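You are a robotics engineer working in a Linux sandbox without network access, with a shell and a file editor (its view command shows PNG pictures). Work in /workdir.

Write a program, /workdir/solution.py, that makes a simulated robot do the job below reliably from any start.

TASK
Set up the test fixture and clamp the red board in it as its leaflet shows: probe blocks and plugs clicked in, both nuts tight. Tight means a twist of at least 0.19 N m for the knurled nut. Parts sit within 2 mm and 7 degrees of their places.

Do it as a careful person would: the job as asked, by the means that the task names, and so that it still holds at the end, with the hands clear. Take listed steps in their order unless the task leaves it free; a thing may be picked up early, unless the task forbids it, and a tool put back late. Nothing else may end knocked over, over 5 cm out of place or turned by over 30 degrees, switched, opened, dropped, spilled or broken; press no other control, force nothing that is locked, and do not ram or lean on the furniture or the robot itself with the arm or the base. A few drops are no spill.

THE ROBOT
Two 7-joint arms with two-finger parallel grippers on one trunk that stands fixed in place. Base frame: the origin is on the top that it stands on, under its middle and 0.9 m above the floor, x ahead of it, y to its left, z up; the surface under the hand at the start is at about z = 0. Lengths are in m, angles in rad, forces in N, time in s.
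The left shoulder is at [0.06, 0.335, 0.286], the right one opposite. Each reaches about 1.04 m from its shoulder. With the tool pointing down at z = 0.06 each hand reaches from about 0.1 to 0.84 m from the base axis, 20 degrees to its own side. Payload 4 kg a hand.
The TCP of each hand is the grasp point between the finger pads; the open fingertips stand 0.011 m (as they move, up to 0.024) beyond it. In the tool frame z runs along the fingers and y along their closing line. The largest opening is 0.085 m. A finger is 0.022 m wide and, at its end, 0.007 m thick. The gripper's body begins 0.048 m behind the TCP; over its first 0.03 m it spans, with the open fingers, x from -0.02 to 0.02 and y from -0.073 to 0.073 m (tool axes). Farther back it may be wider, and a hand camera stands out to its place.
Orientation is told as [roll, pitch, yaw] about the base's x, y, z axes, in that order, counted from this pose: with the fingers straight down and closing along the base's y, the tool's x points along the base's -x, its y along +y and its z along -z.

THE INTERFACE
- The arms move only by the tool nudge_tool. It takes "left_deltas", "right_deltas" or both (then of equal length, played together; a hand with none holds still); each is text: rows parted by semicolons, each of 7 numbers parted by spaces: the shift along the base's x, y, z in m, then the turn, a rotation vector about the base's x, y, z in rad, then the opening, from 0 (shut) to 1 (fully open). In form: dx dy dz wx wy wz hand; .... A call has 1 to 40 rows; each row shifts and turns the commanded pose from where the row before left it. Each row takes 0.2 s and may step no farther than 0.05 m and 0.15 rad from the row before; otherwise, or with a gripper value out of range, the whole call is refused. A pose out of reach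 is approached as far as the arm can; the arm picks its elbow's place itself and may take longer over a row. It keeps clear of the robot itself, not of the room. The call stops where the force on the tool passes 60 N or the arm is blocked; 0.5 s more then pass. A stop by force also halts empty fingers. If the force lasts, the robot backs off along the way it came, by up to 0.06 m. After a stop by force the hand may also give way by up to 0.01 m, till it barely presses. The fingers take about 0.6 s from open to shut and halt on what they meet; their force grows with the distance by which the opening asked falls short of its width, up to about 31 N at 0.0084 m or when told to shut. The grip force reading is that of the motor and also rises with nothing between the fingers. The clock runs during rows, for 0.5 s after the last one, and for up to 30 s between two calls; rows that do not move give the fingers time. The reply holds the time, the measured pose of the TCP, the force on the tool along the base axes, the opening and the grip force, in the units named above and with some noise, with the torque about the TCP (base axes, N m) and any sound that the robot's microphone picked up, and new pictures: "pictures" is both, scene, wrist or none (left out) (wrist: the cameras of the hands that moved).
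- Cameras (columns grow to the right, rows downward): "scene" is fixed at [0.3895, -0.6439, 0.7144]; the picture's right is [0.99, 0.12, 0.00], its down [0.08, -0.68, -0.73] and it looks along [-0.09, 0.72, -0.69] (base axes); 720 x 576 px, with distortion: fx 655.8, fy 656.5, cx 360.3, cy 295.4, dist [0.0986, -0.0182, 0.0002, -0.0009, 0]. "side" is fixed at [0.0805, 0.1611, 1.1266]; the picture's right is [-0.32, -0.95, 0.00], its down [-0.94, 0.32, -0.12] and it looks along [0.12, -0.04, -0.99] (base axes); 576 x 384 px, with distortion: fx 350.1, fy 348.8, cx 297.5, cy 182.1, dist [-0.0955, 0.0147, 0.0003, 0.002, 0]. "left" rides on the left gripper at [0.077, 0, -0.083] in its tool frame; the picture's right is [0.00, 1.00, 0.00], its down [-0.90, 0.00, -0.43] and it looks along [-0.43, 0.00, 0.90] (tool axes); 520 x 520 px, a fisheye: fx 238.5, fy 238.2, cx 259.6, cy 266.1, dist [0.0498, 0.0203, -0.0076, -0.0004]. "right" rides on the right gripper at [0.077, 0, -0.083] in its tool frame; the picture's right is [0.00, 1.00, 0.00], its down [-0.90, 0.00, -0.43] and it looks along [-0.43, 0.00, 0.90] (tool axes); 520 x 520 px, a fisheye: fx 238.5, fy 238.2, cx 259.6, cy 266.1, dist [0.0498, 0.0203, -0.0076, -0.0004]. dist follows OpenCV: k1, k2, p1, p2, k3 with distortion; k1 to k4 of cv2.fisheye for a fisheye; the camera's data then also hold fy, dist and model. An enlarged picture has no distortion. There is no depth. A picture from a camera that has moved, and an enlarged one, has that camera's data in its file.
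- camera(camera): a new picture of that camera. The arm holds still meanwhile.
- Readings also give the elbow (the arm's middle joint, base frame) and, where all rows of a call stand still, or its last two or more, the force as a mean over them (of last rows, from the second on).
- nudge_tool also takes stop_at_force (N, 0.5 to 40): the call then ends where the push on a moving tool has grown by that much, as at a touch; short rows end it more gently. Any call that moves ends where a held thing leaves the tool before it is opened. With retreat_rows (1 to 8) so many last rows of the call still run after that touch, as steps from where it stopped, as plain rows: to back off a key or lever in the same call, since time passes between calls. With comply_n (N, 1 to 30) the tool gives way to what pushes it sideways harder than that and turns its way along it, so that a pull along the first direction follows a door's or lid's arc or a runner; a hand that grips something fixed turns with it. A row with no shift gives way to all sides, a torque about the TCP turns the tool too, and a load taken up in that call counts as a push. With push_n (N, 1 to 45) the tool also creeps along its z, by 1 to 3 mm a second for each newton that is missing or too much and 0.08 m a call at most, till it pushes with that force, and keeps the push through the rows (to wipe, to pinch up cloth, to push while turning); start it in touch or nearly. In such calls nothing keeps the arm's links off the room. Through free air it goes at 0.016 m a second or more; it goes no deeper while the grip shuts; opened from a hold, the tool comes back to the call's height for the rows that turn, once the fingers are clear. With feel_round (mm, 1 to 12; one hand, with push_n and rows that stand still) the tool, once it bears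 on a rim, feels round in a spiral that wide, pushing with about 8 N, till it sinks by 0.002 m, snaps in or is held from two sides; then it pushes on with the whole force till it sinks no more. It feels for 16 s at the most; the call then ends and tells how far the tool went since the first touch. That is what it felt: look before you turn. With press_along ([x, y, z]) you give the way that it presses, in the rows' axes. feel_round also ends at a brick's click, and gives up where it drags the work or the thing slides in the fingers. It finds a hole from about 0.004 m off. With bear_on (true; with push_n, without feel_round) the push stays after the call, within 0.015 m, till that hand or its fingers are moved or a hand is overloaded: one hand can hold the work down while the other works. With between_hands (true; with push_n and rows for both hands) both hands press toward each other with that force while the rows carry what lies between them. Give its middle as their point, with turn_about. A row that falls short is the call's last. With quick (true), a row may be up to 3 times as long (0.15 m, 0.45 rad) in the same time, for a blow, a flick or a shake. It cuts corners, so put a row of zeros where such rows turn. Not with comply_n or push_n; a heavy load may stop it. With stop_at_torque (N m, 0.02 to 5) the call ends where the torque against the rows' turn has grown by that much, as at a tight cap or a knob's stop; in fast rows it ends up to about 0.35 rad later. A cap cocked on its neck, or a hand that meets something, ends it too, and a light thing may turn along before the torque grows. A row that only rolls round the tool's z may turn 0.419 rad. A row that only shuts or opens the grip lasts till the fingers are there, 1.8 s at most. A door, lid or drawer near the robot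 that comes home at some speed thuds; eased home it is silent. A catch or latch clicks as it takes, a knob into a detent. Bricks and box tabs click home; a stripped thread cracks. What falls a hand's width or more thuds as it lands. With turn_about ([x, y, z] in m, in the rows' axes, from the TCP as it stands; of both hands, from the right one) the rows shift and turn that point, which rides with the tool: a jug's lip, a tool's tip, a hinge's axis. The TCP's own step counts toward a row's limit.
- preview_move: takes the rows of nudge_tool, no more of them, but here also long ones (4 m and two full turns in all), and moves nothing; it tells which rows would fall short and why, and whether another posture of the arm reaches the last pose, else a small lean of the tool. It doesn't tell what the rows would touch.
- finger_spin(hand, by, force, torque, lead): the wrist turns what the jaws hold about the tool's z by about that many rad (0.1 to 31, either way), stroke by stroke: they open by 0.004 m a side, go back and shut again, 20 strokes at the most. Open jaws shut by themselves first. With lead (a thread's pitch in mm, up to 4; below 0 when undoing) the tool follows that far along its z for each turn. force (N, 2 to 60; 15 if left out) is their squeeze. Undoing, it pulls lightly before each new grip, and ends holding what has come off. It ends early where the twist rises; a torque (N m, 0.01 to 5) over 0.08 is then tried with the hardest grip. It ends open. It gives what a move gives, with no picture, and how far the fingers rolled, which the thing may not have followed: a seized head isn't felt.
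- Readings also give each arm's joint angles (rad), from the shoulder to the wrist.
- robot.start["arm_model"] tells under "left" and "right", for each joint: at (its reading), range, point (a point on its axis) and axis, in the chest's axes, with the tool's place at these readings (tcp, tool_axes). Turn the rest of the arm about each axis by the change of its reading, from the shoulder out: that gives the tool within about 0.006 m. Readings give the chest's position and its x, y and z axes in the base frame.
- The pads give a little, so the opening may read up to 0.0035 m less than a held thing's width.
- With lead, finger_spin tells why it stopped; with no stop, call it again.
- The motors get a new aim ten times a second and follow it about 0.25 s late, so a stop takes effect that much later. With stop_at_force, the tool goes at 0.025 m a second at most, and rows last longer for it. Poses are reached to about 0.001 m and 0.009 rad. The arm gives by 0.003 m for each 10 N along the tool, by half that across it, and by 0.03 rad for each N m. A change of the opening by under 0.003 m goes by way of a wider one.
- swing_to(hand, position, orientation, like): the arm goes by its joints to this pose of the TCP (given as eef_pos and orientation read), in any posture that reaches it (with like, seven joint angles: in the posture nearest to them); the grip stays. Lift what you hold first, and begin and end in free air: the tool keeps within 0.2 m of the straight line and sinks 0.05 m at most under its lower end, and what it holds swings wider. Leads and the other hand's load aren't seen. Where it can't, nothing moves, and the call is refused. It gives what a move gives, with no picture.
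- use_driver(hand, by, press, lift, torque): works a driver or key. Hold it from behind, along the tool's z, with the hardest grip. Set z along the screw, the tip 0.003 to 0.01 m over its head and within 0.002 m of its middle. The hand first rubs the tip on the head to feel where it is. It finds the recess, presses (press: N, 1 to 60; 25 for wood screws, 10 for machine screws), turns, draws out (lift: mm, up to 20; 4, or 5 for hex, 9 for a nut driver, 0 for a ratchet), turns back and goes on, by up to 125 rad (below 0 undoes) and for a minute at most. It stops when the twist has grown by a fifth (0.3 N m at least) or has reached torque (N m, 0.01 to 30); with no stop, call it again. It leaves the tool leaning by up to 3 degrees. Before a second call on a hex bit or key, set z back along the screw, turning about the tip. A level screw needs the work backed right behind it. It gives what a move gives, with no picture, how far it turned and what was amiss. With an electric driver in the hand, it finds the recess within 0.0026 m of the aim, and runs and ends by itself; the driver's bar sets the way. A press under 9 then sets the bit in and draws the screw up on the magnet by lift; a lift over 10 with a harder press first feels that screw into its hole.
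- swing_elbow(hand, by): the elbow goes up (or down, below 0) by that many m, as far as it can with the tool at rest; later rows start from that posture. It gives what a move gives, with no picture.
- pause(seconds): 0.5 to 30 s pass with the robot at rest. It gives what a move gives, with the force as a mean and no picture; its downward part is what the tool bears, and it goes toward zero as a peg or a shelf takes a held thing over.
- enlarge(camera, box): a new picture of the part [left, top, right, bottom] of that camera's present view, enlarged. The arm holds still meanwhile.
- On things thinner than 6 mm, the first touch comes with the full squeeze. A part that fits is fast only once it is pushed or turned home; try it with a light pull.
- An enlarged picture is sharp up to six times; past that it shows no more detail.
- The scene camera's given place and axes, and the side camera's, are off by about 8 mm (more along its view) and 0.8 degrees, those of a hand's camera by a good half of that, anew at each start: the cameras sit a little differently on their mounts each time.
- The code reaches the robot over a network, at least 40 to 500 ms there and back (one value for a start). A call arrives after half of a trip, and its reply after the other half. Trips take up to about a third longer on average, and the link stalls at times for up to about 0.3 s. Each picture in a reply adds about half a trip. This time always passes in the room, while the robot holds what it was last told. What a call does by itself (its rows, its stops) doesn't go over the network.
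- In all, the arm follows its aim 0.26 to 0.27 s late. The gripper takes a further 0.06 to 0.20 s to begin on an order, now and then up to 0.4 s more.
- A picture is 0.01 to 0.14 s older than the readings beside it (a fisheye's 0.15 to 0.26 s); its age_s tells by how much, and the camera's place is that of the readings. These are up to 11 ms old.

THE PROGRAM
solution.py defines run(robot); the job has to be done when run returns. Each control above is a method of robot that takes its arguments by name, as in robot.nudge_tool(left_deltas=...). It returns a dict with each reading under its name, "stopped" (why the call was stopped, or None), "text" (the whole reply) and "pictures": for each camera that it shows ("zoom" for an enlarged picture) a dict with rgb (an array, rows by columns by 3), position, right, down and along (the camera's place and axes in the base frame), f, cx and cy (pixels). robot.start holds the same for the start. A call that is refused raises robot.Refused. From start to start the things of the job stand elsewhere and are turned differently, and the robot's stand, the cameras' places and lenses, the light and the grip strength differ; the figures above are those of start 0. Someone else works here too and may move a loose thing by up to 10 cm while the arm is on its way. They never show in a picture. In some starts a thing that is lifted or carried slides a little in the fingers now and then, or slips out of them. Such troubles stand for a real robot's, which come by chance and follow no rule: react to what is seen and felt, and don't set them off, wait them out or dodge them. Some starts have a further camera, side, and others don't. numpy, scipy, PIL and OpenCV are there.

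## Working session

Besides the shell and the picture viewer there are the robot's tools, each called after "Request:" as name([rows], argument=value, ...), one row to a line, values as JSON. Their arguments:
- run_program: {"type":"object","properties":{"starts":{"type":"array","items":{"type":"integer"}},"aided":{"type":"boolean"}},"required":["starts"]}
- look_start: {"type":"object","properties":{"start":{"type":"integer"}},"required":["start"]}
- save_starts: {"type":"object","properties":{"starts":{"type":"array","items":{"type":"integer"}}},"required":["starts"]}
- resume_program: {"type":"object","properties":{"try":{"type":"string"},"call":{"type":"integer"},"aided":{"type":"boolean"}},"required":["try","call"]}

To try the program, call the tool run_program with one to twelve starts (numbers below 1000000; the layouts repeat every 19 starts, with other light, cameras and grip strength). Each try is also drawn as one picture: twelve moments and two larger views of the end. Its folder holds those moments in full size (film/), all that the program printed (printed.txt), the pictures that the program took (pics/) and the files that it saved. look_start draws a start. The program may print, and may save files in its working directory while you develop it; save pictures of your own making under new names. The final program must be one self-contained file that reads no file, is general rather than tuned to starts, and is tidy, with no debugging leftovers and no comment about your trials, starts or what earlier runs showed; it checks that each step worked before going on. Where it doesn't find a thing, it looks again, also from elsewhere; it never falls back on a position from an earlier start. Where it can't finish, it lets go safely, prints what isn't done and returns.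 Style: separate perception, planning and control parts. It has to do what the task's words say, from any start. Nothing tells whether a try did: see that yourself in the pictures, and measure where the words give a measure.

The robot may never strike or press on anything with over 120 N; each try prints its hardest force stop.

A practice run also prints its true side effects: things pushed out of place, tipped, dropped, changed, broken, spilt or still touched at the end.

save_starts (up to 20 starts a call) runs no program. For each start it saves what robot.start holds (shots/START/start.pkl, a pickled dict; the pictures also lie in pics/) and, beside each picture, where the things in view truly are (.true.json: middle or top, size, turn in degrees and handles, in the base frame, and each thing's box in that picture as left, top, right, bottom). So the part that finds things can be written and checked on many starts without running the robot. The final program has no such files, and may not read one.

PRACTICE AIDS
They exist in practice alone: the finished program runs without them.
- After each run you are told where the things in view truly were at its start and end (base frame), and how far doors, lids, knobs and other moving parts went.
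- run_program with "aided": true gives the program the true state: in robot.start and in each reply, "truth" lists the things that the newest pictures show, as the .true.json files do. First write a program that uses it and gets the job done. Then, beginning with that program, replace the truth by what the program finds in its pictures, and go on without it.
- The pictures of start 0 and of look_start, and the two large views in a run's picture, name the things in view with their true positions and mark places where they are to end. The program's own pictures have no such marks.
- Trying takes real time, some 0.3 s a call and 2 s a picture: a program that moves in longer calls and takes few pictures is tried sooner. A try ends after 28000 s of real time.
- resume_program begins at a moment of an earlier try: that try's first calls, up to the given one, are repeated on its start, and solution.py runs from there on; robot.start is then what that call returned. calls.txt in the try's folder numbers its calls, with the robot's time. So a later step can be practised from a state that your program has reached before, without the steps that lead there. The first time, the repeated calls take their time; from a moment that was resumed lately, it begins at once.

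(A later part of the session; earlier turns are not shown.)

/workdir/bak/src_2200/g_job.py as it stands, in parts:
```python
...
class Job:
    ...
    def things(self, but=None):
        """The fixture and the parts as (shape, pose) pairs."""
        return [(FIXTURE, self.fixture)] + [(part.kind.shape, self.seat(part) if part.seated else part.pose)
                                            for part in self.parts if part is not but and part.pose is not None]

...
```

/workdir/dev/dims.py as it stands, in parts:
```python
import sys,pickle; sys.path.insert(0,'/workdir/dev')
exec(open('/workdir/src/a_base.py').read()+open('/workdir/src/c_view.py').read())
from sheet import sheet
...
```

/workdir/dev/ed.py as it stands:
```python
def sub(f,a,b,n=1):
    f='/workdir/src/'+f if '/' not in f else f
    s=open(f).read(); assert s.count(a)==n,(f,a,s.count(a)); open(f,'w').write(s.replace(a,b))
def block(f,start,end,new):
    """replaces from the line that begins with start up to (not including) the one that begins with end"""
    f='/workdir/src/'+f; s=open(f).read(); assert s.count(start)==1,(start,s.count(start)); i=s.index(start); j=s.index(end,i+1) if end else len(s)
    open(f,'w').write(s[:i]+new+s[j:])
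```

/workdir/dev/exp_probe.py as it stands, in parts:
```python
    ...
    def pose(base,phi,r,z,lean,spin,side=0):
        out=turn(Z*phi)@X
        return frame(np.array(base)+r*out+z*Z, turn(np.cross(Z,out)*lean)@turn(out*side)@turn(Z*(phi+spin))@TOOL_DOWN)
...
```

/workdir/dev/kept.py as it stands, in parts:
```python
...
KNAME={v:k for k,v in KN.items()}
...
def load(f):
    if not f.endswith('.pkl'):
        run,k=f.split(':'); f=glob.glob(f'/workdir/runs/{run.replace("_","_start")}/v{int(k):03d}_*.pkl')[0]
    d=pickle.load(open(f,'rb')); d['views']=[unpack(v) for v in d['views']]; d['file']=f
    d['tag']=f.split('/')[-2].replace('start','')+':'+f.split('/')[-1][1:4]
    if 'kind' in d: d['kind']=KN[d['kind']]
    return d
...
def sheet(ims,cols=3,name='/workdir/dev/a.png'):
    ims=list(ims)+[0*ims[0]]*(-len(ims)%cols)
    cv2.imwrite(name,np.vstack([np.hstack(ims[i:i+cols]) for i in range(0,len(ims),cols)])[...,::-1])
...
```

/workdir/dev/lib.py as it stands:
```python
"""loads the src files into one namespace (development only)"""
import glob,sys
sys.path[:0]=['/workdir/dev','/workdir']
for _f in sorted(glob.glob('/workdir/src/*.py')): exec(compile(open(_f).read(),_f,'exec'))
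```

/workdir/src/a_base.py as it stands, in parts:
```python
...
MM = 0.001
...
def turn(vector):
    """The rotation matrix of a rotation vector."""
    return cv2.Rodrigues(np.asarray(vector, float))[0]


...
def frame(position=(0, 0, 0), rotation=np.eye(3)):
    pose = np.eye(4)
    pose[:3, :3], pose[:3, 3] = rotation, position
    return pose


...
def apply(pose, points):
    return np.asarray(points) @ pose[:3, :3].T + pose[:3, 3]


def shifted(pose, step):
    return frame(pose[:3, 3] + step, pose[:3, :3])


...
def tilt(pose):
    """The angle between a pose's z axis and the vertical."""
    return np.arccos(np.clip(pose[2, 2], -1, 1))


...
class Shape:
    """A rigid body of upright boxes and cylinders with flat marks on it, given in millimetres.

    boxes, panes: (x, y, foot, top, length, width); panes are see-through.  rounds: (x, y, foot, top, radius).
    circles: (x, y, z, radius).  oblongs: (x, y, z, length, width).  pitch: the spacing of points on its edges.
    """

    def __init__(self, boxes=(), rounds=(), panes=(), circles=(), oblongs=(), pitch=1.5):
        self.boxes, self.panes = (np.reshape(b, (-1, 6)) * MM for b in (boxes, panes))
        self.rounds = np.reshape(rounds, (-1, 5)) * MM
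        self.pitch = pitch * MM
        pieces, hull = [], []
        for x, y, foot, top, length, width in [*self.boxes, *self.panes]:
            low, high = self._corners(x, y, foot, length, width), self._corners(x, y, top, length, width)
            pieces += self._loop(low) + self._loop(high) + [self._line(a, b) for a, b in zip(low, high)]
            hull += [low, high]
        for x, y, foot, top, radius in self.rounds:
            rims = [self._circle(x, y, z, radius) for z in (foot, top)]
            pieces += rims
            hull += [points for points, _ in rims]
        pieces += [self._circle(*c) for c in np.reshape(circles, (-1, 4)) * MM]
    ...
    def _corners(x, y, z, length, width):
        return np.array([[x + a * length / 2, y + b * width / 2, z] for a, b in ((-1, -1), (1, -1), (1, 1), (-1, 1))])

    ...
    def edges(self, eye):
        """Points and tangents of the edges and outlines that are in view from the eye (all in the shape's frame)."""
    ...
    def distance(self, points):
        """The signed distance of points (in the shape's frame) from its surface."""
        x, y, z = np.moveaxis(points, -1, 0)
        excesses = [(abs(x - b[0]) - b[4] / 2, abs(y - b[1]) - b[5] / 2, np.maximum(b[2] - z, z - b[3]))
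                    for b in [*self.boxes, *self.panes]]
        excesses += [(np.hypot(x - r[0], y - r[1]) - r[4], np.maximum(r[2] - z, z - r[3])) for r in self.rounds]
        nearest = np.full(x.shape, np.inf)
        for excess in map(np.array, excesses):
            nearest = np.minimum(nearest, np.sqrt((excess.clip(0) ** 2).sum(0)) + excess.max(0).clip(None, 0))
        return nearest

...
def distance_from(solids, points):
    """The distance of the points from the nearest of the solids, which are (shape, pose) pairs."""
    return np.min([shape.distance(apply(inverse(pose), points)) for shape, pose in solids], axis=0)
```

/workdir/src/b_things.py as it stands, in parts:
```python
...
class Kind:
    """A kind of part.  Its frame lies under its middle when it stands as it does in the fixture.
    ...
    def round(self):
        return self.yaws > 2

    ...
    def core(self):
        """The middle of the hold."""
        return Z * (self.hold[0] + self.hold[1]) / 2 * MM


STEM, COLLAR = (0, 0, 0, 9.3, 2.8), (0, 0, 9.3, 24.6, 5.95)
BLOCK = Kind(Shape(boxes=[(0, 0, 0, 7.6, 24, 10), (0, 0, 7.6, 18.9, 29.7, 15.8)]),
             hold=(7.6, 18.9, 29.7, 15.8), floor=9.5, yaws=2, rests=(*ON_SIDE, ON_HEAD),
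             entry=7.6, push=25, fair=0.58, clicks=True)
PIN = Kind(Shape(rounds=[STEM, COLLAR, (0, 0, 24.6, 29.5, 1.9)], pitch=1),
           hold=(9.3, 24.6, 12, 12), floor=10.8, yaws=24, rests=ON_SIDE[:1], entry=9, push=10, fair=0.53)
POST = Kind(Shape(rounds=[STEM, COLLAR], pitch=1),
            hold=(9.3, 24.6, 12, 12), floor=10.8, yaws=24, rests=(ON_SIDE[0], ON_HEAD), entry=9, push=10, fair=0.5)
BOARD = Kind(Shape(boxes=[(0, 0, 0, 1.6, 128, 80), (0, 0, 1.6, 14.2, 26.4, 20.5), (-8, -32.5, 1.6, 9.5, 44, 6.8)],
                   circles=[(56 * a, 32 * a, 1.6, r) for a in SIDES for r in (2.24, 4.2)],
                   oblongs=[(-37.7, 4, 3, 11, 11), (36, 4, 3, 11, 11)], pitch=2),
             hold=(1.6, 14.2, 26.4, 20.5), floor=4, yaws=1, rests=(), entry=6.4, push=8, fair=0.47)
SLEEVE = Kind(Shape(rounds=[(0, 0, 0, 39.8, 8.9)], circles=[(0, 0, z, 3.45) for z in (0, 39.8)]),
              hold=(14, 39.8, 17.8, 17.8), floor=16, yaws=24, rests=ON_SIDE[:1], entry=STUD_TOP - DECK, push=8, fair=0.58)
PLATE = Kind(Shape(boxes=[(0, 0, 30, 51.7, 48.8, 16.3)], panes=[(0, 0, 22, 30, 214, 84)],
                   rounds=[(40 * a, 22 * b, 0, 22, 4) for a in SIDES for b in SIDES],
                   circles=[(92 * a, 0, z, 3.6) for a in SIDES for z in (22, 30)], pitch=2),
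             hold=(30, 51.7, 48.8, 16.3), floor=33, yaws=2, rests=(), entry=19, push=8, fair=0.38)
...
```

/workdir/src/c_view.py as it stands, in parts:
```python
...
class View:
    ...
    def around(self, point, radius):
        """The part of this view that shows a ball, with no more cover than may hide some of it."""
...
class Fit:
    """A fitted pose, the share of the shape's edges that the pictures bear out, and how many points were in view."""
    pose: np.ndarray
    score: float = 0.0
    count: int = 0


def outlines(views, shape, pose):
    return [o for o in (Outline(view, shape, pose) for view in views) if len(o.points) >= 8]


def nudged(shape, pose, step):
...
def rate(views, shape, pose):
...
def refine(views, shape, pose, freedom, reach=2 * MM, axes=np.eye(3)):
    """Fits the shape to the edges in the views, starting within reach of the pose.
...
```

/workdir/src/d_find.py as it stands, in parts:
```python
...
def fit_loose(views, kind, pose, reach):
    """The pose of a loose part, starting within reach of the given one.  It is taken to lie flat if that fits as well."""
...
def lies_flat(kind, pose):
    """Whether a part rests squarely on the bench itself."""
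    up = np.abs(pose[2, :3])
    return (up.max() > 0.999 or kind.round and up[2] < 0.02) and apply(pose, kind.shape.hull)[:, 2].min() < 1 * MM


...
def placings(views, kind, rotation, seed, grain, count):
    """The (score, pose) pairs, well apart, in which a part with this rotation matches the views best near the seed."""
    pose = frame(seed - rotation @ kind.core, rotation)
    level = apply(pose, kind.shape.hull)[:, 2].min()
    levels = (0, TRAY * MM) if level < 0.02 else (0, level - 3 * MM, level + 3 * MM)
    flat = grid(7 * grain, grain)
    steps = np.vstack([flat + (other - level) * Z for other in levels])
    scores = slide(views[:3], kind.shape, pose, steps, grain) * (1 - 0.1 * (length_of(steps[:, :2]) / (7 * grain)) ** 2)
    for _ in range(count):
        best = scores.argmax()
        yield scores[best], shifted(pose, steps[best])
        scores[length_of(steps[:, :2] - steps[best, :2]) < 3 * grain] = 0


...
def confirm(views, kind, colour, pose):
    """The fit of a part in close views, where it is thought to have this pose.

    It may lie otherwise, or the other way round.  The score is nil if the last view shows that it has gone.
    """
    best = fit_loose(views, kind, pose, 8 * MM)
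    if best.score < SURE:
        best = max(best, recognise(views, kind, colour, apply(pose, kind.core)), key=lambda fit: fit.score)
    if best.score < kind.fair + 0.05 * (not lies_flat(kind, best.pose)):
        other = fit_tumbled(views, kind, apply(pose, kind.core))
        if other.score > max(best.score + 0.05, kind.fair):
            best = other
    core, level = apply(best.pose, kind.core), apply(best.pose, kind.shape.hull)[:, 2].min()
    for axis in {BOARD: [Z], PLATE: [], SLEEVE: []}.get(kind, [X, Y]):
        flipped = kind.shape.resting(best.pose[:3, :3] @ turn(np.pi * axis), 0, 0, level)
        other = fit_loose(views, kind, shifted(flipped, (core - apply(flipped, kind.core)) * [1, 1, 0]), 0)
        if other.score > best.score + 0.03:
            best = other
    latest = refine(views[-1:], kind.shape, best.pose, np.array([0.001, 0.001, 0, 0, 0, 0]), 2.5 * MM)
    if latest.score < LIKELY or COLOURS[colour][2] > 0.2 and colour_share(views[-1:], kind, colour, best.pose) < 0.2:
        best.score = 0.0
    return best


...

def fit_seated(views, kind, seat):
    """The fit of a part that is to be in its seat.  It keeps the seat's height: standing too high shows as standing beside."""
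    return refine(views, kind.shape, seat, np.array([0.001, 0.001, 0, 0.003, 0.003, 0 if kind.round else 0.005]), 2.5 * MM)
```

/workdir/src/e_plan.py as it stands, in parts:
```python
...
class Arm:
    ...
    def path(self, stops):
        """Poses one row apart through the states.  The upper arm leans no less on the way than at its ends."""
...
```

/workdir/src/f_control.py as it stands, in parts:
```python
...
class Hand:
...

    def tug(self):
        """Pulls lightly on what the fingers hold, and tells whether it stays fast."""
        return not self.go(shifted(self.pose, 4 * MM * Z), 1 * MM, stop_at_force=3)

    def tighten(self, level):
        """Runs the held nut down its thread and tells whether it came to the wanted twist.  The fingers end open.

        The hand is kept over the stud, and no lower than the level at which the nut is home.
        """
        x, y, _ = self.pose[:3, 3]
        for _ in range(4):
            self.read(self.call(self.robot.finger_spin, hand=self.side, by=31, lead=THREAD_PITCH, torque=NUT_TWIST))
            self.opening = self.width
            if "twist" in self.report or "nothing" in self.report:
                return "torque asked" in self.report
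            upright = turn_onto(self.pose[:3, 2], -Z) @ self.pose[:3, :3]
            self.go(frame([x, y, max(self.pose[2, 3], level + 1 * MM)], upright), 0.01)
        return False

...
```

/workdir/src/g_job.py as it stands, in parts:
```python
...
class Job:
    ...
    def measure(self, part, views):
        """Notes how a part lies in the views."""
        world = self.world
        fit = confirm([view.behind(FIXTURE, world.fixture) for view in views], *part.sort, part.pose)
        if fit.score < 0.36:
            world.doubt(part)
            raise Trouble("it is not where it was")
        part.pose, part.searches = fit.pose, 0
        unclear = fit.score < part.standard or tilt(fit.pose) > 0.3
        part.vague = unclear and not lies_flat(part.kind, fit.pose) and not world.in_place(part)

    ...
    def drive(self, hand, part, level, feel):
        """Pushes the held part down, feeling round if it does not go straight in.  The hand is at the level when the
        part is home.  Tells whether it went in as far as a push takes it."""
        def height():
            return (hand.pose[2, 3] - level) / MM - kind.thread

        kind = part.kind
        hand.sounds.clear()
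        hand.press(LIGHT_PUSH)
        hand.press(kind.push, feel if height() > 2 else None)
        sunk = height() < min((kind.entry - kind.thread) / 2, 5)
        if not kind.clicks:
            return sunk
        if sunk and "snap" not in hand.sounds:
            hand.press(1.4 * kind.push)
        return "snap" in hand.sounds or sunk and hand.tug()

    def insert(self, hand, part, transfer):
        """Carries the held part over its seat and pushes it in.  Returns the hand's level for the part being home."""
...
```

View /workdir/dev/a.png

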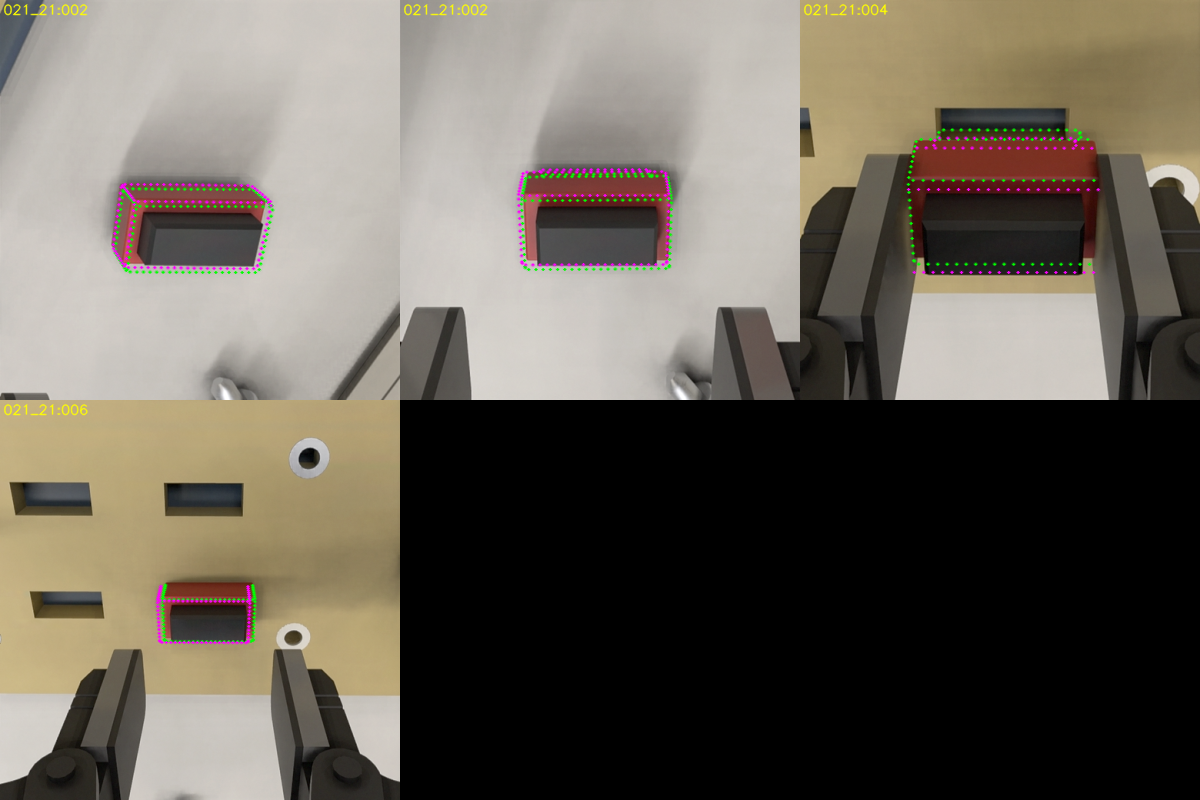

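```bash
cd /workdir/dev && cat > /tmp/v1.py <<'E'
from kept import *
import sys
ims=[]
for a in sys.argv[1:]:
    d=load(a); v=d['views'][-1]; m=apply(d['fit'],d['kind'].shape.middle); w=v.around(m,0.022)
    im=np.clip((w.rgb/max(v.white.max(),np.percentile(w.rgb,98)))**0.75*235,0,255).astype(np.uint8)
    ims.append(cv2.resize(im,(400,400),interpolation=cv2.INTER_CUBIC))
sheet(ims,3)
E
cp /tmp/v1.py v1.py; OMP_NUM_THREADS=1 python3 v1.py 021_21:7 021_21:9 021_21:11 021_21:12 021_21:14 021_21:16
```

```text
(no output)
```

View /workdir/dev/a.png

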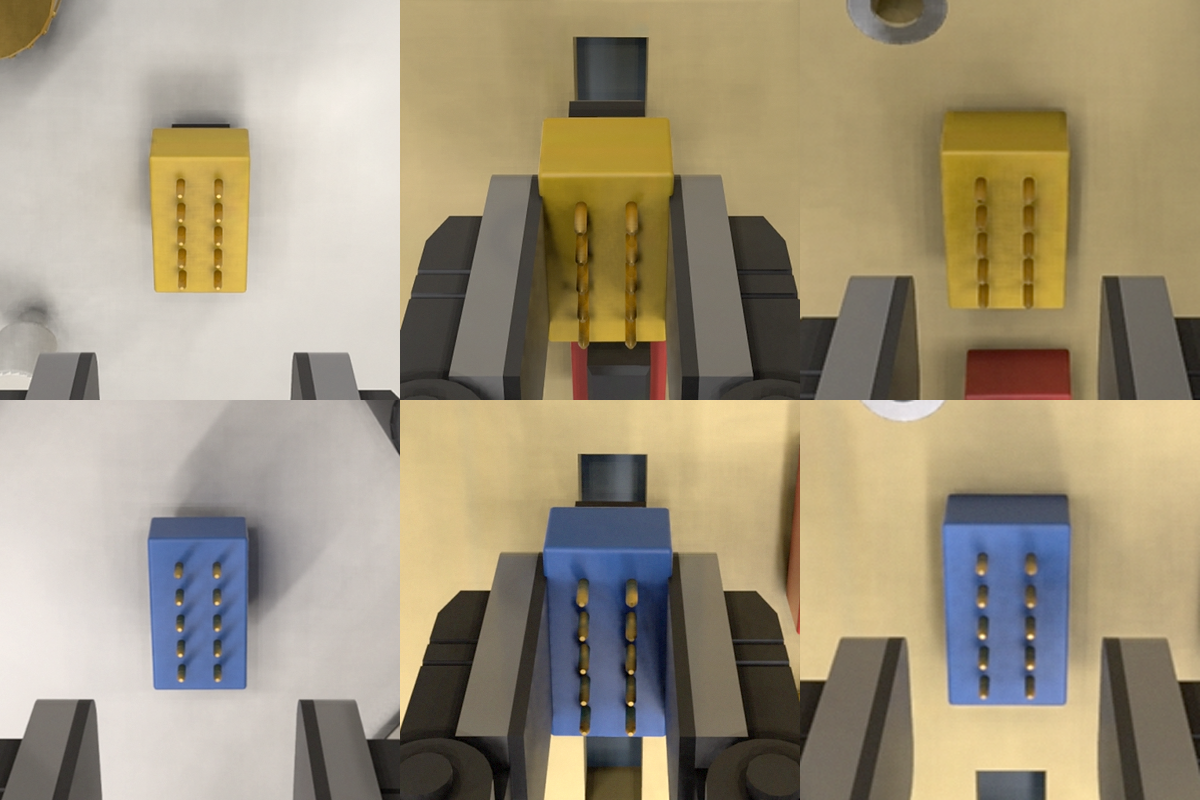

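```bash
cd /workdir/dev && cat > /tmp/e1.py <<'E'
import sys; sys.path.insert(0,'/workdir/dev')
from ed import *
sub('a_base.py','''    boxes, panes: (x, y, foot, top, length, width); panes are see-through.  rounds: (x, y, foot, top, radius).
    circles: (x, y, z, radius).  oblongs: (x, y, z, length, width).  pitch: the spacing of points on its edges.
    """

    def __init__(self, boxes=(), rounds=(), panes=(), circles=(), oblongs=(), pitch=1.5):
        self.boxes, self.panes = (np.reshape(b, (-1, 6)) * MM for b in (boxes, panes))
        self.rounds = np.reshape(rounds, (-1, 5)) * MM
        self.pitch = pitch * MM
        pieces, hull = [], []
''','''    boxes, panes, bristles: (x, y, foot, top, length, width); panes are see-through, and bristles also have no edges.
    rounds: (x, y, foot, top, radius).  circles: (x, y, z, radius).  oblongs: (x, y, z, length, width).
    pitch: the spacing of points on its edges.
    """

    def __init__(self, boxes=(), rounds=(), panes=(), bristles=(), circles=(), oblongs=(), pitch=1.5):
        self.boxes, self.panes, self.bristles = (np.reshape(b, (-1, 6)) * MM for b in (boxes, panes, bristles))
        self.rounds = np.reshape(rounds, (-1, 5)) * MM
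        self.pitch = pitch * MM
        pieces, hull = [], [self._corners(x, y, top, length, width) for x, y, _, top, length, width in self.bristles]
''')
sub('a_base.py','''                    for b in [*self.boxes, *self.panes]]''','''                    for b in [*self.boxes, *self.panes, *self.bristles]]''')
sub('b_things.py','''BLOCK = Kind(Shape(boxes=[(0, 0, 0, 7.6, 24, 10), (0, 0, 7.6, 18.9, 29.7, 15.8)]),''','''BLOCK = Kind(Shape(boxes=[(0, 0, 0, 7.6, 24, 10), (0, 0, 7.6, 18.9, 29.7, 15.8)], bristles=[(0, 0, 18.9, 23.2, 22, 8.5)]),''')
E
python3 /tmp/e1.py
cat > t18.py <<'E'
"""flip statistics on kept views with truth"""
from kept import *
import sys
from multiprocessing import Pool
def variants(kind,pose):
    core,level=apply(pose,kind.core),apply(pose,kind.shape.hull)[:,2].min()
    for axis in (X,Y)[:1+(not kind.round or abs(pose[2,2])<0.7)]:
        rot=pose[:3,:3]@turn(np.pi*axis); same=frame(core-rot@kind.core,rot); yield same
        d=level-apply(same,kind.shape.hull)[:,2].min()
        if abs(d)>1.5*MM: yield shifted(same,d*Z)
def one(f):
    d=load(f); kind=d.get('kind')
    if kind in (BOARD,PLATE,SLEEVE,None): return
    T=d['truth']; t=None
    if T:
        T=T['things'] if isinstance(T,dict) else T; m=apply(d['fit'],kind.shape.middle); t=min(T,key=lambda t:np.linalg.norm(t['centre']-m))
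        t=t['tilt'] if np.linalg.norm(t['centre']-m)<0.014 else None
    views=d['views']; a=rate(views,kind.shape,d['fit'])
    if 'confirm' in f: fits=[fit_loose(views,kind,p,0) for p in variants(kind,d['fit'])]
    else: fits=[refine(views,kind.shape,p,np.array([0.001,0.001,0,0.003,0.003,0.005]),2.5*MM) for p in list(variants(kind,d['fit']))[:1]]
    return dict(tag=d['tag'],what=f.split('_')[-1][:-4],kind=KNAME[kind],colour=d.get('colour'),t=t,tilt=np.degrees(tilt(d['fit'])),a=(a.score,a.count),fits=[(x.score,x.count,np.degrees(tilt(x.pose))) for x in fits])
fs=sorted(sum((glob.glob(f'/workdir/runs/{r}_*/v*_{w}.pkl') for r in sys.argv[1:] for w in('confirm','seated','held')),[]))
print(len(fs))
with Pool(2) as P: R=[r for r in P.map(one,fs,4) if r]
pickle.dump(R,open('/tmp/flips.pkl','wb')); print(len(R))
E
time OMP_NUM_THREADS=1 python3 t18.py 017 020 021
```

```text
585
462
real	0m43.129s
user	1m17.839s
sys	0m5.809s
```

```bash
cd /workdir/dev && cat > t19.py <<'E'
import pickle,numpy as np
R=pickle.load(open('/tmp/flips.pkl','rb'))
from collections import defaultdict
def margin(r,k):
    a=r['a']; out=[]
    for s,c,t in r['fits']:
        bar=k*max(s,a[0]); out.append((c*(s-bar)-a[1]*(a[0]-bar))/max(c,a[1],1))
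    return max(out)
S=defaultdict(list)
for r in R:
    if r['a'][0]<0.36: continue
    wrong=r['t'] is not None and abs(r['t']-r['tilt'])>90
    m=margin(r,0.5)
    if not wrong: S[r['kind'],r['what']].append(m)
    if wrong or m>-0.02: print(r['tag'],r['what'],r['kind'],'true',r['t'],'fit',round(r['tilt']),'WRONG'*wrong,f"{r['a'][0]:.2f}/{r['a'][1]}",[f"{s:.2f}/{c}" for s,c,t in r['fits']],f'{m:.2f}')
for k,v in sorted(S.items()): print(k,len(v),np.round(np.percentile(v,[10,50,90,100]),2))
E
python3 t19.py
```

```text
Traceback (most recent call last):
  File "/workdir/dev/t19.py", line 15, in <module>
    if wrong or m>-0.02: print(r['tag'],r['what'],r['kind'],'true',r['t'],'fit',round(r['tilt']),'WRONG'*wrong,f"{r['a'][0]:.2f}/{r['a'][1]}",[f"{s:.2f}/{c}" for s,c,t in r['fits']],f'{m:.2f}')
                                                                                                 ~~~~~~~^~~~~~
TypeError: can't multiply sequence by non-int of type 'numpy.bool'
```

```bash
cd /workdir/dev && sed -i "s/'WRONG'\*wrong/'WRONG'*int(wrong)/" t19.py && python3 t19.py
```

```text
017_33:001 confirm block true 0 fit 0  0.59/220 ['0.53/332', '0.52/332', '0.53/332', '0.52/332'] 0.04
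017_33:032 confirm post true 0 fit 0  0.51/107 ['0.41/154', '0.29/166'] -0.02
017_34:016 confirm block true 0 fit 0  0.70/190 ['0.59/313', '0.55/334', '0.59/313', '0.55/331'] 0.03
017_34:033 held post true 0 fit 1  0.55/54 ['0.45/98'] 0.02
017_34:074 confirm plug true 0 fit 0  0.51/234 ['0.41/354', '0.36/374', '0.41/354', '0.36/374'] -0.01
020_29:001 confirm block true 0 fit 0  0.67/167 ['0.54/286', '0.56/274', '0.54/285', '0.56/274'] 0.02
020_29:006 confirm block true 0 fit 0  0.54/202 ['0.49/319', '0.53/340', '0.49/319', '0.53/340'] 0.09
020_29:011 confirm block true 0 fit 0  0.42/270 ['0.49/338', '0.29/338', '0.49/338', '0.29/338'] 0.10
020_29:013 confirm block true 0 fit 0  0.49/262 ['0.48/339', '0.33/337', '0.48/338', '0.33/337'] 0.05
020_29:018 confirm block true 0 fit 0  0.67/224 ['0.57/366', '0.54/361', '0.57/366', '0.54/361'] 0.03
020_29:028 confirm pin true 0 fit 0  0.53/255 ['0.56/256', '0.40/256'] 0.03
020_35:006 confirm block true 0 fit 0  0.48/271 ['0.47/335', '0.26/335', '0.47/335', '0.27/335'] 0.03
020_35:011 confirm block true 0 fit 0  0.62/211 ['0.53/331', '0.49/333', '0.53/331', '0.49/333'] 0.02
020_35:013 confirm block true 146 fit 20 WRONG 0.53/158 ['0.43/260', '0.36/277', '0.43/260', '0.36/280'] 0.01
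020_35:015 held block true 127 fit 1 WRONG 0.37/103 ['0.27/136'] -0.05
020_35:017 held block true 127 fit 1 WRONG 0.44/103 ['0.27/137'] -0.12
020_35:022 confirm block true 133 fit 12 WRONG 0.49/165 ['0.29/268', '0.27/245', '0.29/268', '0.27/245'] -0.11
020_35:025 confirm block true 133 fit 106  0.57/178 ['0.54/193', '0.54/193'] -0.00
020_39:001 confirm block true 0 fit 0  0.39/257 ['0.52/336', '0.35/336', '0.52/336', '0.35/336'] 0.16
020_39:006 confirm block true 0 fit 0  0.53/241 ['0.37/372', '0.44/352', '0.38/372', '0.44/352'] -0.01
020_39:011 confirm block true 0 fit 0  0.48/274 ['0.45/373', '0.30/357', '0.45/373', '0.30/357'] 0.03
020_39:016 confirm block true 0 fit 0  0.48/244 ['0.52/373', '0.42/346', '0.52/373', '0.42/346'] 0.12
020_39:031 confirm post true 0 fit 0  0.51/207 ['0.46/256', '0.20/256'] -0.01
020_39:064 confirm nut true 0 fit 0  0.67/186 ['0.52/311', '0.50/308'] -0.02
020_46:001 confirm block true 0 fit 0  0.53/197 ['0.61/368', '0.60/368', '0.61/368', '0.60/368'] 0.18
020_46:006 confirm block true 0 fit 0  0.37/278 ['0.45/341', '0.26/343', '0.44/341', '0.26/343'] 0.11
020_46:007 confirm block true 0 fit 0  0.45/202 ['0.48/318', '0.51/371', '0.48/318', '0.51/371'] 0.15
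020_46:019 confirm block true 0 fit 0  0.49/260 ['0.45/334', '0.26/335', '0.45/334', '0.26/335'] 0.01
020_46:034 confirm post true 0 fit 0  0.57/217 ['0.54/256', '0.22/257'] 0.01
020_46:040 confirm post true 0 fit 0  0.52/217 ['0.50/256', '0.19/255'] 0.02
020_46:073 held nut true 33 fit 6  0.38/81 ['0.28/144'] -0.01
020_46:078 confirm nut true 90 fit 90  0.40/186 ['0.40/299', '0.40/301'] 0.08
020_46:093 seated plug true None fit 0  0.41/96 ['0.30/164'] -0.02
021_21:004 held block true 180 fit 0 WRONG 0.67/98 ['0.53/134'] -0.05
021_21:006 seated block true 180 fit 0 WRONG 0.69/80 ['0.79/138'] 0.22
021_21:032 confirm pin true 90 fit 90  0.48/239 ['0.46/246', '0.46/244'] -0.00
021_21:048 confirm post true 90 fit 90  0.42/217 ['0.45/214', '0.45/217'] 0.03
021_21:138 confirm nut true 0 fit 0  0.57/186 ['0.52/308', '0.44/275'] 0.07
021_21:143 confirm plug true 0 fit 0  0.47/220 ['0.42/362', '0.35/324', '0.42/362', '0.35/324'] 0.04
021_21:145 confirm plug true 90 fit 90  0.39/131 ['0.58/146', '0.58/146'] 0.20
021_24:011 confirm block true 0 fit 0  0.67/190 ['0.53/347', '0.54/345', '0.53/346', '0.54/345'] 0.02
021_24:029 confirm block true 90 fit 90  0.59/269 ['0.56/336', '0.55/336'] 0.02
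021_48:001 confirm block true 0 fit 0  0.68/182 ['0.54/315', '0.50/299', '0.54/315', '0.50/299'] -0.00
021_48:007 confirm block true 0 fit 0  0.57/215 ['0.53/332', '0.51/377', '0.53/332', '0.51/377'] 0.07
021_48:012 confirm block true 0 fit 0  0.45/268 ['0.52/335', '0.27/337', '0.52/335', '0.27/337'] 0.10
021_48:013 confirm block true 0 fit 0  0.56/271 ['0.49/337', '0.31/337', '0.49/337', '0.31/337'] -0.02
021_48:018 confirm block true 0 fit 0  0.49/224 ['0.45/373', '0.46/328', '0.45/373', '0.46/328'] 0.06
021_48:024 confirm pin true 90 fit 90  0.53/265 ['0.54/257', '0.53/254'] 0.00
021_48:025 confirm pin true 90 fit 90  0.48/178 ['0.55/166', '0.57/168'] 0.07
021_48:040 confirm post true 180 fit 0 WRONG 0.83/140 ['0.78/208', '0.52/159'] 0.08
021_48:042 held post true 180 fit 0 WRONG 0.60/53 ['0.62/79'] 0.12
021_48:044 seated post true 180 fit 0 WRONG 0.68/67 ['0.66/108'] 0.11
021_48:046 confirm post true 90 fit 90  0.49/215 ['0.49/255', '0.50/256'] 0.05
021_48:048 confirm post true 0 fit 0  0.53/191 ['0.45/255', '0.26/254'] -0.01
021_54:001 confirm block true 0 fit 0  0.58/232 ['0.49/372', '0.31/350', '0.49/372', '0.31/350'] 0.02
021_54:012 confirm block true 0 fit 0  0.69/157 ['0.55/338', '0.46/258', '0.55/339', '0.46/258'] 0.05
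021_54:017 confirm block true 0 fit 0  0.68/204 ['0.50/355', '0.54/329', '0.50/355', '0.54/329'] -0.01
021_54:022 confirm block true 0 fit 0  0.64/178 ['0.58/336', '0.58/332', '0.58/336', '0.58/332'] 0.10
021_54:024 confirm block true 0 fit 0  0.57/198 ['0.53/323', '0.53/321', '0.53/323', '0.53/322'] 0.07
021_54:032 confirm pin true 90 fit 90  0.53/258 ['0.57/261', '0.59/260'] 0.05
021_54:042 confirm pin true 90 fit 90  0.56/260 ['0.63/260', '0.59/261'] 0.06
021_54:089 confirm post true None fit 83  0.38/207 ['0.36/231', '0.40/235'] 0.04
021_54:092 confirm post true None fit 90  0.38/166 ['0.36/205', '0.36/203'] 0.01
021_54:094 confirm post true None fit 90  0.36/117 ['0.33/152', '0.33/152'] 0.01
021_54:096 confirm post true None fit 90  0.43/160 ['0.41/205', '0.40/203'] 0.03
021_54:097 confirm post true None fit 90  0.42/176 ['0.38/215', '0.38/217'] 0.01
021_54:098 confirm post true None fit 90  0.39/148 ['0.38/193', '0.38/194'] 0.04
021_54:101 confirm post true None fit 90  0.42/140 ['0.38/192', '0.38/193'] 0.02
021_54:104 confirm post true None fit 90  0.41/203 ['0.40/201', '0.40/204'] -0.01
('block', 'confirm') 92 [-0.18 -0.1   0.07  0.18]
('block', 'held') 40 [-0.24 -0.16 -0.11 -0.03]
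('block', 'seated') 52 [-0.21 -0.18 -0.14 -0.02]
('nut', 'confirm') 22 [-0.12 -0.09 -0.02  0.08]
('nut', 'held') 15 [-0.14 -0.12 -0.08 -0.01]
('nut', 'seated') 26 [-0.12 -0.11 -0.08 -0.03]
('pin', 'confirm') 35 [-0.2  -0.12  0.02  0.07]
('pin', 'held') 18 [-0.31 -0.18 -0.07 -0.03]
('pin', 'seated') 23 [-0.25 -0.2  -0.15 -0.08]
('plug', 'confirm') 12 [-0.14 -0.1   0.03  0.2 ]
('plug', 'held') 12 [-0.19 -0.11 -0.06 -0.03]
('plug', 'seated') 16 [-0.15 -0.09 -0.05 -0.02]
('post', 'confirm') 38 [-0.15 -0.05  0.03  0.05]
('post', 'held') 16 [-0.19 -0.16 -0.06  0.02]
('post', 'seated') 17 [-0.16 -0.15 -0.12 -0.1 ]
```

```bash
cd /workdir/dev && python3 show.py 021_start48 'confirm v0[01]' | head -8; python3 show.py 020_start39 'confirm v0[01]' | head; OMP_NUM_THREADS=1 python3 kept.py 020_39:1 020_39:11 021_48:12
```

```text
== 021_start48
[83 133s] confirm v001 0.85 [0.3 0.4 0] [0 0 -0.2] at [77.2 746. 9.5] tilt 0 true[-0.2 -1. 2.5] t0
[112 165s] confirm v002 0.85 [0.6 -0.3 0.8] [-0.1 -1.3 -0.7] at [211.1 688.9 23.5] tilt 0 true[-0.1 -0.9 1.5] t0
[128 188s] confirm v007 0.8 [-0.4 -0.3 0] [0 0 0.2] at [443. 698.5 9.5] tilt 0 true[0 -0.5 2.5] t0
[145 218s] confirm v012 0.68 [0 0 -0.] [0 0 -0.7] at [168.1 428.6 9.5] tilt 0 true[-0.1 -0.6 2.5] t0
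[171 258s] confirm v013 0.66 [0.4 -0.1 0] [0 0 0.6] at [160.6 434.4 9.5] tilt 0 true[0.4 -0.4 2.5] t0
[188 287s] confirm v018 0.74 [0 -0.1 0] [0 0 0.3] at [-4.4 614.8 9.5] tilt 0 true[0.4 -0.8 2.5] t0
== 020_start39
[84 137s] confirm v001 0.72 [-0.7 0.4 0] [0 0 0.5] at [407.2 554.6 9.5] tilt 0 true[-0.2 -0.6 2.5] t0
[100 166s] confirm v006 0.68 [0.2 0.4 0] [0 0 -0.5] at [520.3 410.2 9.5] tilt 0 true[-0.3 -0.2 2.5] t0
[117 211s] confirm v011 0.64 [0.2 0.7 0] [0 0 0.3] at [130.2 372.1 9.5] tilt 0 true[-0.2 -1.1 2.5] t0
[134 244s] confirm v016 0.73 [-0.3 0.3 0] [0. 0 0.3] at [498. 480. 9.5] tilt 0 true[0 0 2.5] t0
```

View /workdir/dev/a.png

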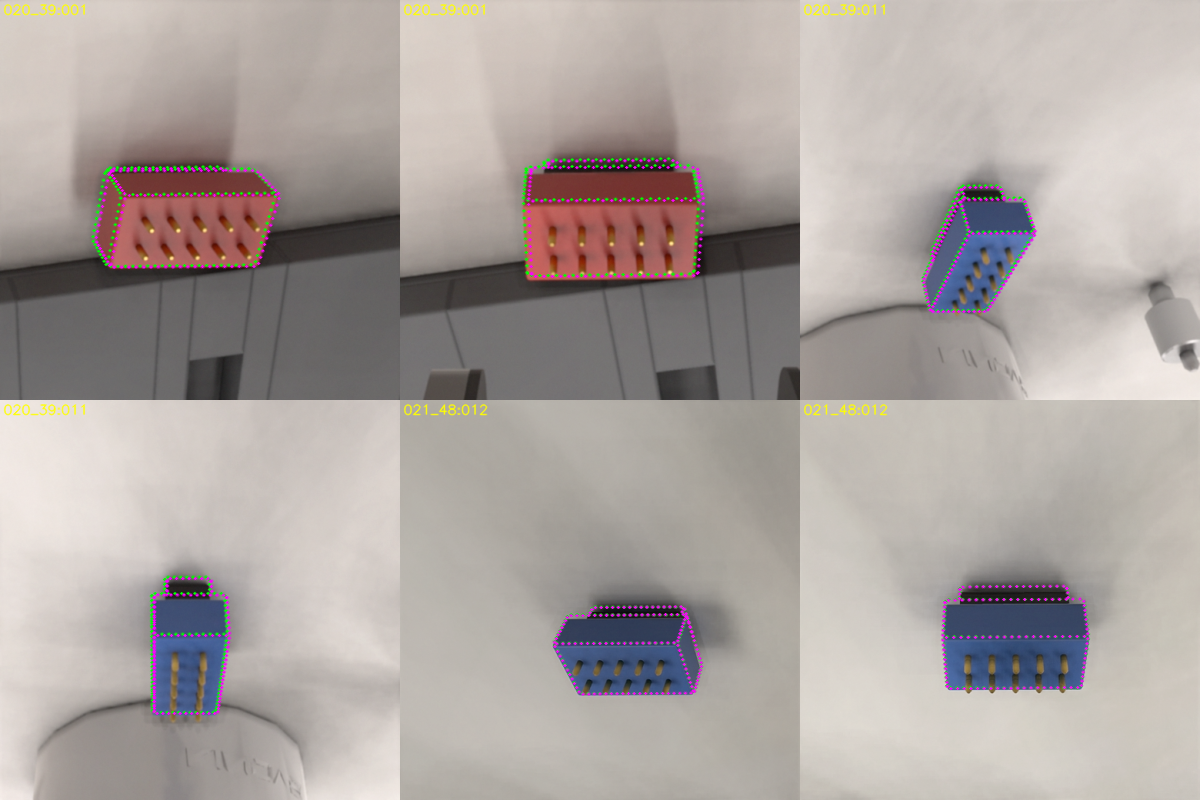

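```bash
cd /workdir/dev && sed -i "s/    if 'confirm' in f: fits=/    if 'confirm' in f: a=max(a,fit_loose(views,kind,d['fit'],0),fit_loose(views,kind,d['fit'],8*MM),key=lambda x:x.score)\n    if 'confirm' in f: fits=/" t18.py && OMP_NUM_THREADS=1 python3 t18.py 017 020 021 && python3 t19.py | grep -v "post true None"
```

```text
585
462
017_34:033 held post true 0 fit 1  0.55/54 ['0.45/98'] 0.02
020_35:013 confirm block true 146 fit 20 WRONG 0.55/153 ['0.43/260', '0.36/277', '0.43/260', '0.36/280'] -0.01
020_35:015 held block true 127 fit 1 WRONG 0.37/103 ['0.27/136'] -0.05
020_35:017 held block true 127 fit 1 WRONG 0.44/103 ['0.27/137'] -0.12
020_35:022 confirm block true 133 fit 12 WRONG 0.49/165 ['0.29/268', '0.27/245', '0.29/268', '0.27/245'] -0.11
020_35:025 confirm block true 133 fit 106  0.57/178 ['0.54/193', '0.54/193'] -0.00
020_46:001 confirm block true 0 fit 0  0.79/200 ['0.61/368', '0.60/368', '0.61/368', '0.60/368'] -0.01
020_46:073 held nut true 33 fit 6  0.38/81 ['0.28/144'] -0.01
020_46:093 seated plug true None fit 0  0.41/96 ['0.30/164'] -0.02
021_21:002 confirm block true 180 fit 0 WRONG 0.74/235 ['0.74/336', '0.74/336', '0.74/336', '0.74/336'] 0.11
021_21:004 held block true 180 fit 0 WRONG 0.67/98 ['0.53/134'] -0.05
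021_21:006 seated block true 180 fit 0 WRONG 0.69/80 ['0.79/138'] 0.22
021_48:040 confirm post true 180 fit 0 WRONG 0.83/140 ['0.78/208', '0.52/159'] 0.08
021_48:042 held post true 180 fit 0 WRONG 0.60/53 ['0.62/79'] 0.12
021_48:044 seated post true 180 fit 0 WRONG 0.68/67 ['0.66/108'] 0.11
('block', 'confirm') 93 [-0.19 -0.14 -0.08 -0.  ]
('block', 'held') 40 [-0.24 -0.16 -0.11 -0.03]
('block', 'seated') 52 [-0.21 -0.18 -0.14 -0.02]
('nut', 'confirm') 22 [-0.13 -0.12 -0.09 -0.03]
('nut', 'held') 15 [-0.14 -0.12 -0.08 -0.01]
('nut', 'seated') 26 [-0.12 -0.11 -0.08 -0.03]
('pin', 'confirm') 35 [-0.23 -0.17 -0.08 -0.07]
('pin', 'held') 18 [-0.31 -0.18 -0.07 -0.03]
('pin', 'seated') 23 [-0.25 -0.2  -0.15 -0.08]
('plug', 'confirm') 14 [-0.15 -0.12 -0.07 -0.05]
('plug', 'held') 12 [-0.19 -0.11 -0.06 -0.03]
('plug', 'seated') 16 [-0.15 -0.09 -0.05 -0.02]
('post', 'confirm') 41 [-0.18 -0.13 -0.03  0.04]
('post', 'held') 16 [-0.19 -0.16 -0.06  0.02]
('post', 'seated') 17 [-0.16 -0.15 -0.12 -0.1 ]
```

```bash
cd /workdir/dev && cat > /tmp/e2.py <<'E'
import sys; sys.path.insert(0,'/workdir/dev')
from ed import *
sub('c_view.py','''    score: float = 0.0
    count: int = 0
''','''    score: float = 0.0
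    count: int = 0

    def outdoes(self, other):
        """Whether this fit explains clearly more of the pictures than the other one."""
        bar = max(self.score, other.score) / 2
        return self.count * (self.score - bar) - other.count * (other.score - bar) > 0.03 * max(self.count, other.count)
''')
sub('b_things.py','''        return Z * (self.hold[0] + self.hold[1]) / 2 * MM
''','''        return Z * (self.hold[0] + self.hold[1]) / 2 * MM

    def level(self, pose):
        """The height of the part's lowest point."""
        return apply(pose, self.shape.hull)[:, 2].min()

    def reversed(self, pose):
        """The pose in which the part looks much the same, but lies the other way round."""
        return pose @ frame(self.core, turn(np.pi * (Z if self.large else X))) @ frame(-self.core)
''')
block('d_find.py','    core, level = apply(best.pose, kind.core)','    latest = refine','''    turned = kind.reversed(best.pose)
    for start in (turned, shifted(turned, (kind.level(best.pose) - kind.level(turned)) * Z)):
        other = fit_loose(views, kind, start, 0)
        if other.outdoes(best):
            best = other
''')
sub('d_find.py','apply(pose, kind.shape.hull)[:, 2].min() < 1 * MM','kind.level(pose) < 1 * MM')
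sub('d_find.py','level = apply(pose, kind.shape.hull)[:, 2].min()','level = kind.level(pose)')
block('d_find.py','def fit_seated',None,'''def fit_seated(views, kind, seat):
    """The fit of a part that is to be in its seat, with no score if it stands the other way round.

    It keeps the seat's height: standing too high shows as standing beside.
    """
    freedom = np.array([0.001, 0.001, 0, 0.003, 0.003, 0 if kind.round else 0.005])
    fit, other = (refine(views, kind.shape, pose, freedom, 2.5 * MM) for pose in (seat, kind.reversed(seat)))
    return Fit(fit.pose) if other.outdoes(fit) else fit
''')
sub('g_job.py','''        unclear = fit.score < part.standard or tilt(fit.pose) > 0.3
''','''        sunk = distance_from(world.things(part), apply(fit.pose, part.kind.shape.hull)).min() < -3 * MM
        unclear = sunk or fit.score < part.standard or tilt(fit.pose) > 0.3
''')
sub('g_job.py','''        return "snap" in hand.sounds or sunk and hand.tug()''','''        return "snap" in hand.sounds''')
block('f_control.py','    def tug(self)','    def tighten','')
E
python3 /tmp/e2.py; python3 show.py 021_start24 150 260 -j | cut -c1-260 | head -50; ls ../runs/021_start24/ck1*.pkl | tr '\n' ' ' | sed 's/[^ ]*\///g'
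```

```text
== 021_start24
[155 257s] NOTE blue-block:0.58 n 1 lost []
[155 257s] PLAN blue probe block R STAGE 0.79 lean 18 18 w 29.7 short 0 real 603
[160 299s] confirm v012 0.64 [0.4 0.6 0] [0 0 -0.] at [120.5 64.8 7.9] tilt 90 true[-0.5 -1.8 0.1] t90
[164 306s] took w 30.0 of 29.7 [0.8 0 0.2]
[169 319s] again blue probe block
[169 319s] PLAN blue probe block L STAGE 1.96 lean 45 45 w 29.7 short 0 real 676
[174 336s] confirm v013 0.75 [0.7 0.4 -2.3] [2.2 -0.4 0.7] at [520.6 294. 8.] tilt 88 true[-0.6 1. 0] t90
[177 342s] took w 30.0 of 29.7 [0.4 0 0.6]
[177 342s] TROUBLE there is no clear route for the left hand
[178 348s] l 15 [285.9 215.7 100.] F [-0.2, -0.3, 0.8] w 0.03 [-0.337, 0.56, 0.098, 2.532, -1.15, 0.81, -0.023] left hand out of reach, approached as far as the arm can: row 9 (row 9: joint 4 at its end (1 is at the shoulder); short by 0.008 m and 0.0 rad)
[178 348s] TROUBLE the left hand was stopped on its way
[179 355s] l 25 [270.4 10.5 99.4] F [-0.4, 0.3, -0.1] w 0.03 [-0.035, 0.71, -0.723, 2.532, -2.611, 0.398, 0.555] left hand out of reach, approached as far as the arm can: row 19 (row 19: joint 4 at its end (1 is at the shoulder); short by 0.009 m and 0.0 rad)
[179 355s] TROUBLE the left hand was stopped on its way
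[185 371s] swing_ l 1 {'by': 0.29897316382824823} [159.2 430. 72.1] F [-0.7, 0.4, -0.2] w 0.0348 [-1.686, 0.796, -0.576, 2.257, -3.028, -0.878, 2.569] left hand out of reach, approached as far as the arm can: row 1
[187 374s] swing_ l 1 {'by': 0.042522068054509976} [158.4 430. 122.3] F [0.5, -0.1, -0.1] w 0.0348 [-1.796, 0.684, -0.726, 2.234, -3.056, -1.038, 2.527] left hand out of reach, approached as far as the arm can: row 1
[187 374s] PLAN blue probe block L STAGE 1.94 lean 43 45 w 29.7 short 0 real 754
[191 381s] confirm v014 0.76 [-0.9 0 -5.4] [-0.1 1.4 -0.7] at [159.2 414.7 8.] tilt 88 true[-0.2 1.3 0] t90
[191 381s] again blue probe block
[191 381s] PLAN blue probe block L STAGE 1.94 lean 43 45 w 29.7 short 0 real 767
[195 388s] confirm v015 0.75 [0.4 0.8 0.6] [0.1 -0.4 0.7] at [159.5 415.6 8.6] tilt 87 true[-0.5 0.4 -0.6] t90
[198 394s] took w 30.0 of 29.7 [-0.3 0 -0.1]
[198 394s] TROUBLE there is no clear route for the left hand
[199 403s] l 24 [274.6 209.5 99.4] F [-0.9, -0.1, -0.3] w 0.03 [-1.171, 1.044, -1.234, 2.529, -2.398, -0.325, 0.956] left hand out of reach, approached as far as the arm can: row 19 (row 19: joint 4 at its end (1 is at the shoulder); short by 0.026 m and 0.0 r
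[199 403s] TROUBLE the left hand was stopped on its way
[200 408s] l 25 [267.7 17.2 100.5] F [-0.8, -0.7, -0.8] w 0.03 [-0.101, 0.726, -0.787, 2.529, -2.635, 0.344, 0.593] left hand out of reach, approached as far as the arm can: row 19 (row 19: joint 4 at its end (1 is at the shoulder); short by 0.007 m and 0.0 ra
[200 408s] TROUBLE the left hand was stopped on its way
[206 424s] swing_ l 1 {'by': 0.3114951934753691} [159.5 430.2 72.] F [-0.7, 0.1, 0.3] w 0.0348 [-1.656, 0.785, -0.557, 2.257, -3.037, -0.878, 2.564] left hand out of reach, approached as far as the arm can: row 1
[208 427s] swing_ l 1 {'by': 0.03749635871808543} [158.9 430.7 122.] F [0.3, -0.5, 0.1] w 0.0348 [-1.801, 0.695, -0.761, 2.231, -3.03, -1.044, 2.473] left hand out of reach, approached as far as the arm can: row 1
[208 427s] PLAN blue probe block L STAGE 1.95 lean 42 45 w 29.7 short 0 real 841
[212 434s] confirm v016 0.81 [1.1 -1.2 -4.7] [-0.4 -0.2 0] at [160.7 414. 7.9] tilt 88 true[0.3 1. 0.1] t90
[212 434s] again blue probe block
[212 434s] PLAN blue probe block L STAGE 1.94 lean 43 45 w 29.7 short 0 real 855
[216 442s] confirm v017 0.81 [0 -0.4 0.1] [-0.1 0.1 -0.2] at [160.7 413.6 8.] tilt 88 true[0.3 1.4 0] t90
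[219 448s] took w 29.9 of 29.7 [-0.4 0 1.3]
[219 448s] TROUBLE there is no clear route for the left hand
[220 455s] l 24 [271.6 209.8 99.7] F [-0.5, 0.2, -0.6] w 0.0299 [-1.154, 0.984, -1.166, 2.532, -2.621, -0.281, 1.208] left hand out of reach, approached as far as the arm can: row 19 (row 19: joint 4 at its end (1 is at the shoulder); short by 0.025 m and 0.0 
[220 455s] TROUBLE the left hand was stopped on its way
[221 460s] l 25 [269. 20. 99.6] F [1.1, -0.1, 0.2] w 0.0299 [-0.15, 0.763, -0.838, 2.532, -2.73, 0.33, 0.714] left hand out of reach, approached as far as the arm can: row 19 (row 19: joint 4 at its end (1 is at the shoulder); short by 0.008 m and 0.0 rad)
[221 460s] TROUBLE the left hand was stopped on its way
[227 476s] swing_ l 1 {'by': 0.28378120461617945} [159.7 432.5 73.] F [0.1, -0.6, 1.0] w 0.0346 [-1.665, 0.792, -0.56, 2.243, -3.037, -0.895, 2.566] left hand out of reach, approached as far as the arm can: row 1
[229 479s] swing_ l 1 {'by': 0.041769833527650846} [159.3 432.6 123.] F [0.5, -0.3, 0.5] w 0.0346 [-1.778, 0.686, -0.719, 2.22, -3.056, -1.054, 2.513] left hand out of reach, approached as far as the arm can: row 1
[229 479s] PLAN blue probe block L STAGE 1.94 lean 43 45 w 29.7 short 0 real 925
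[233 486s] confirm v018 0.75 [-0.1 1.2 -5.1] [0.3 -0.1 -0.6] at [158.9 416.8 8.7] tilt 87 true[0.1 0.2 -0.7] t90
[233 486s] again blue probe block
[233 486s] PLAN blue probe block L STAGE 1.94 lean 42 45 w 29.7 short 0 real 939
[237 494s] confirm v019 0.8 [-0.1 -1. -0.7] [-0.1 0.1 -0.2] at [158.8 415.8 8.] tilt 88 true[0.2 1.2 0] t90
[240 500s] took w 29.9 of 29.7 [0.8 0 -0.7]
[240 500s] TROUBLE there is no clear route for the left hand
[241 509s] l 24 [271.1 205.4 100.7] F [-0.2, 0.2, 0.2] w 0.0299 [-1.168, 1.072, -1.272, 2.531, -2.321, -0.354, 0.867] left hand out of reach, approached as far as the arm can: row 19 (row 19: joint 4 at its end (1 is at the shoulder); short by 0.021 m and 0.0 
ck106.pkl ck127.pkl ck138.pkl ck169.pkl ck187.pkl ck191.pkl 
```

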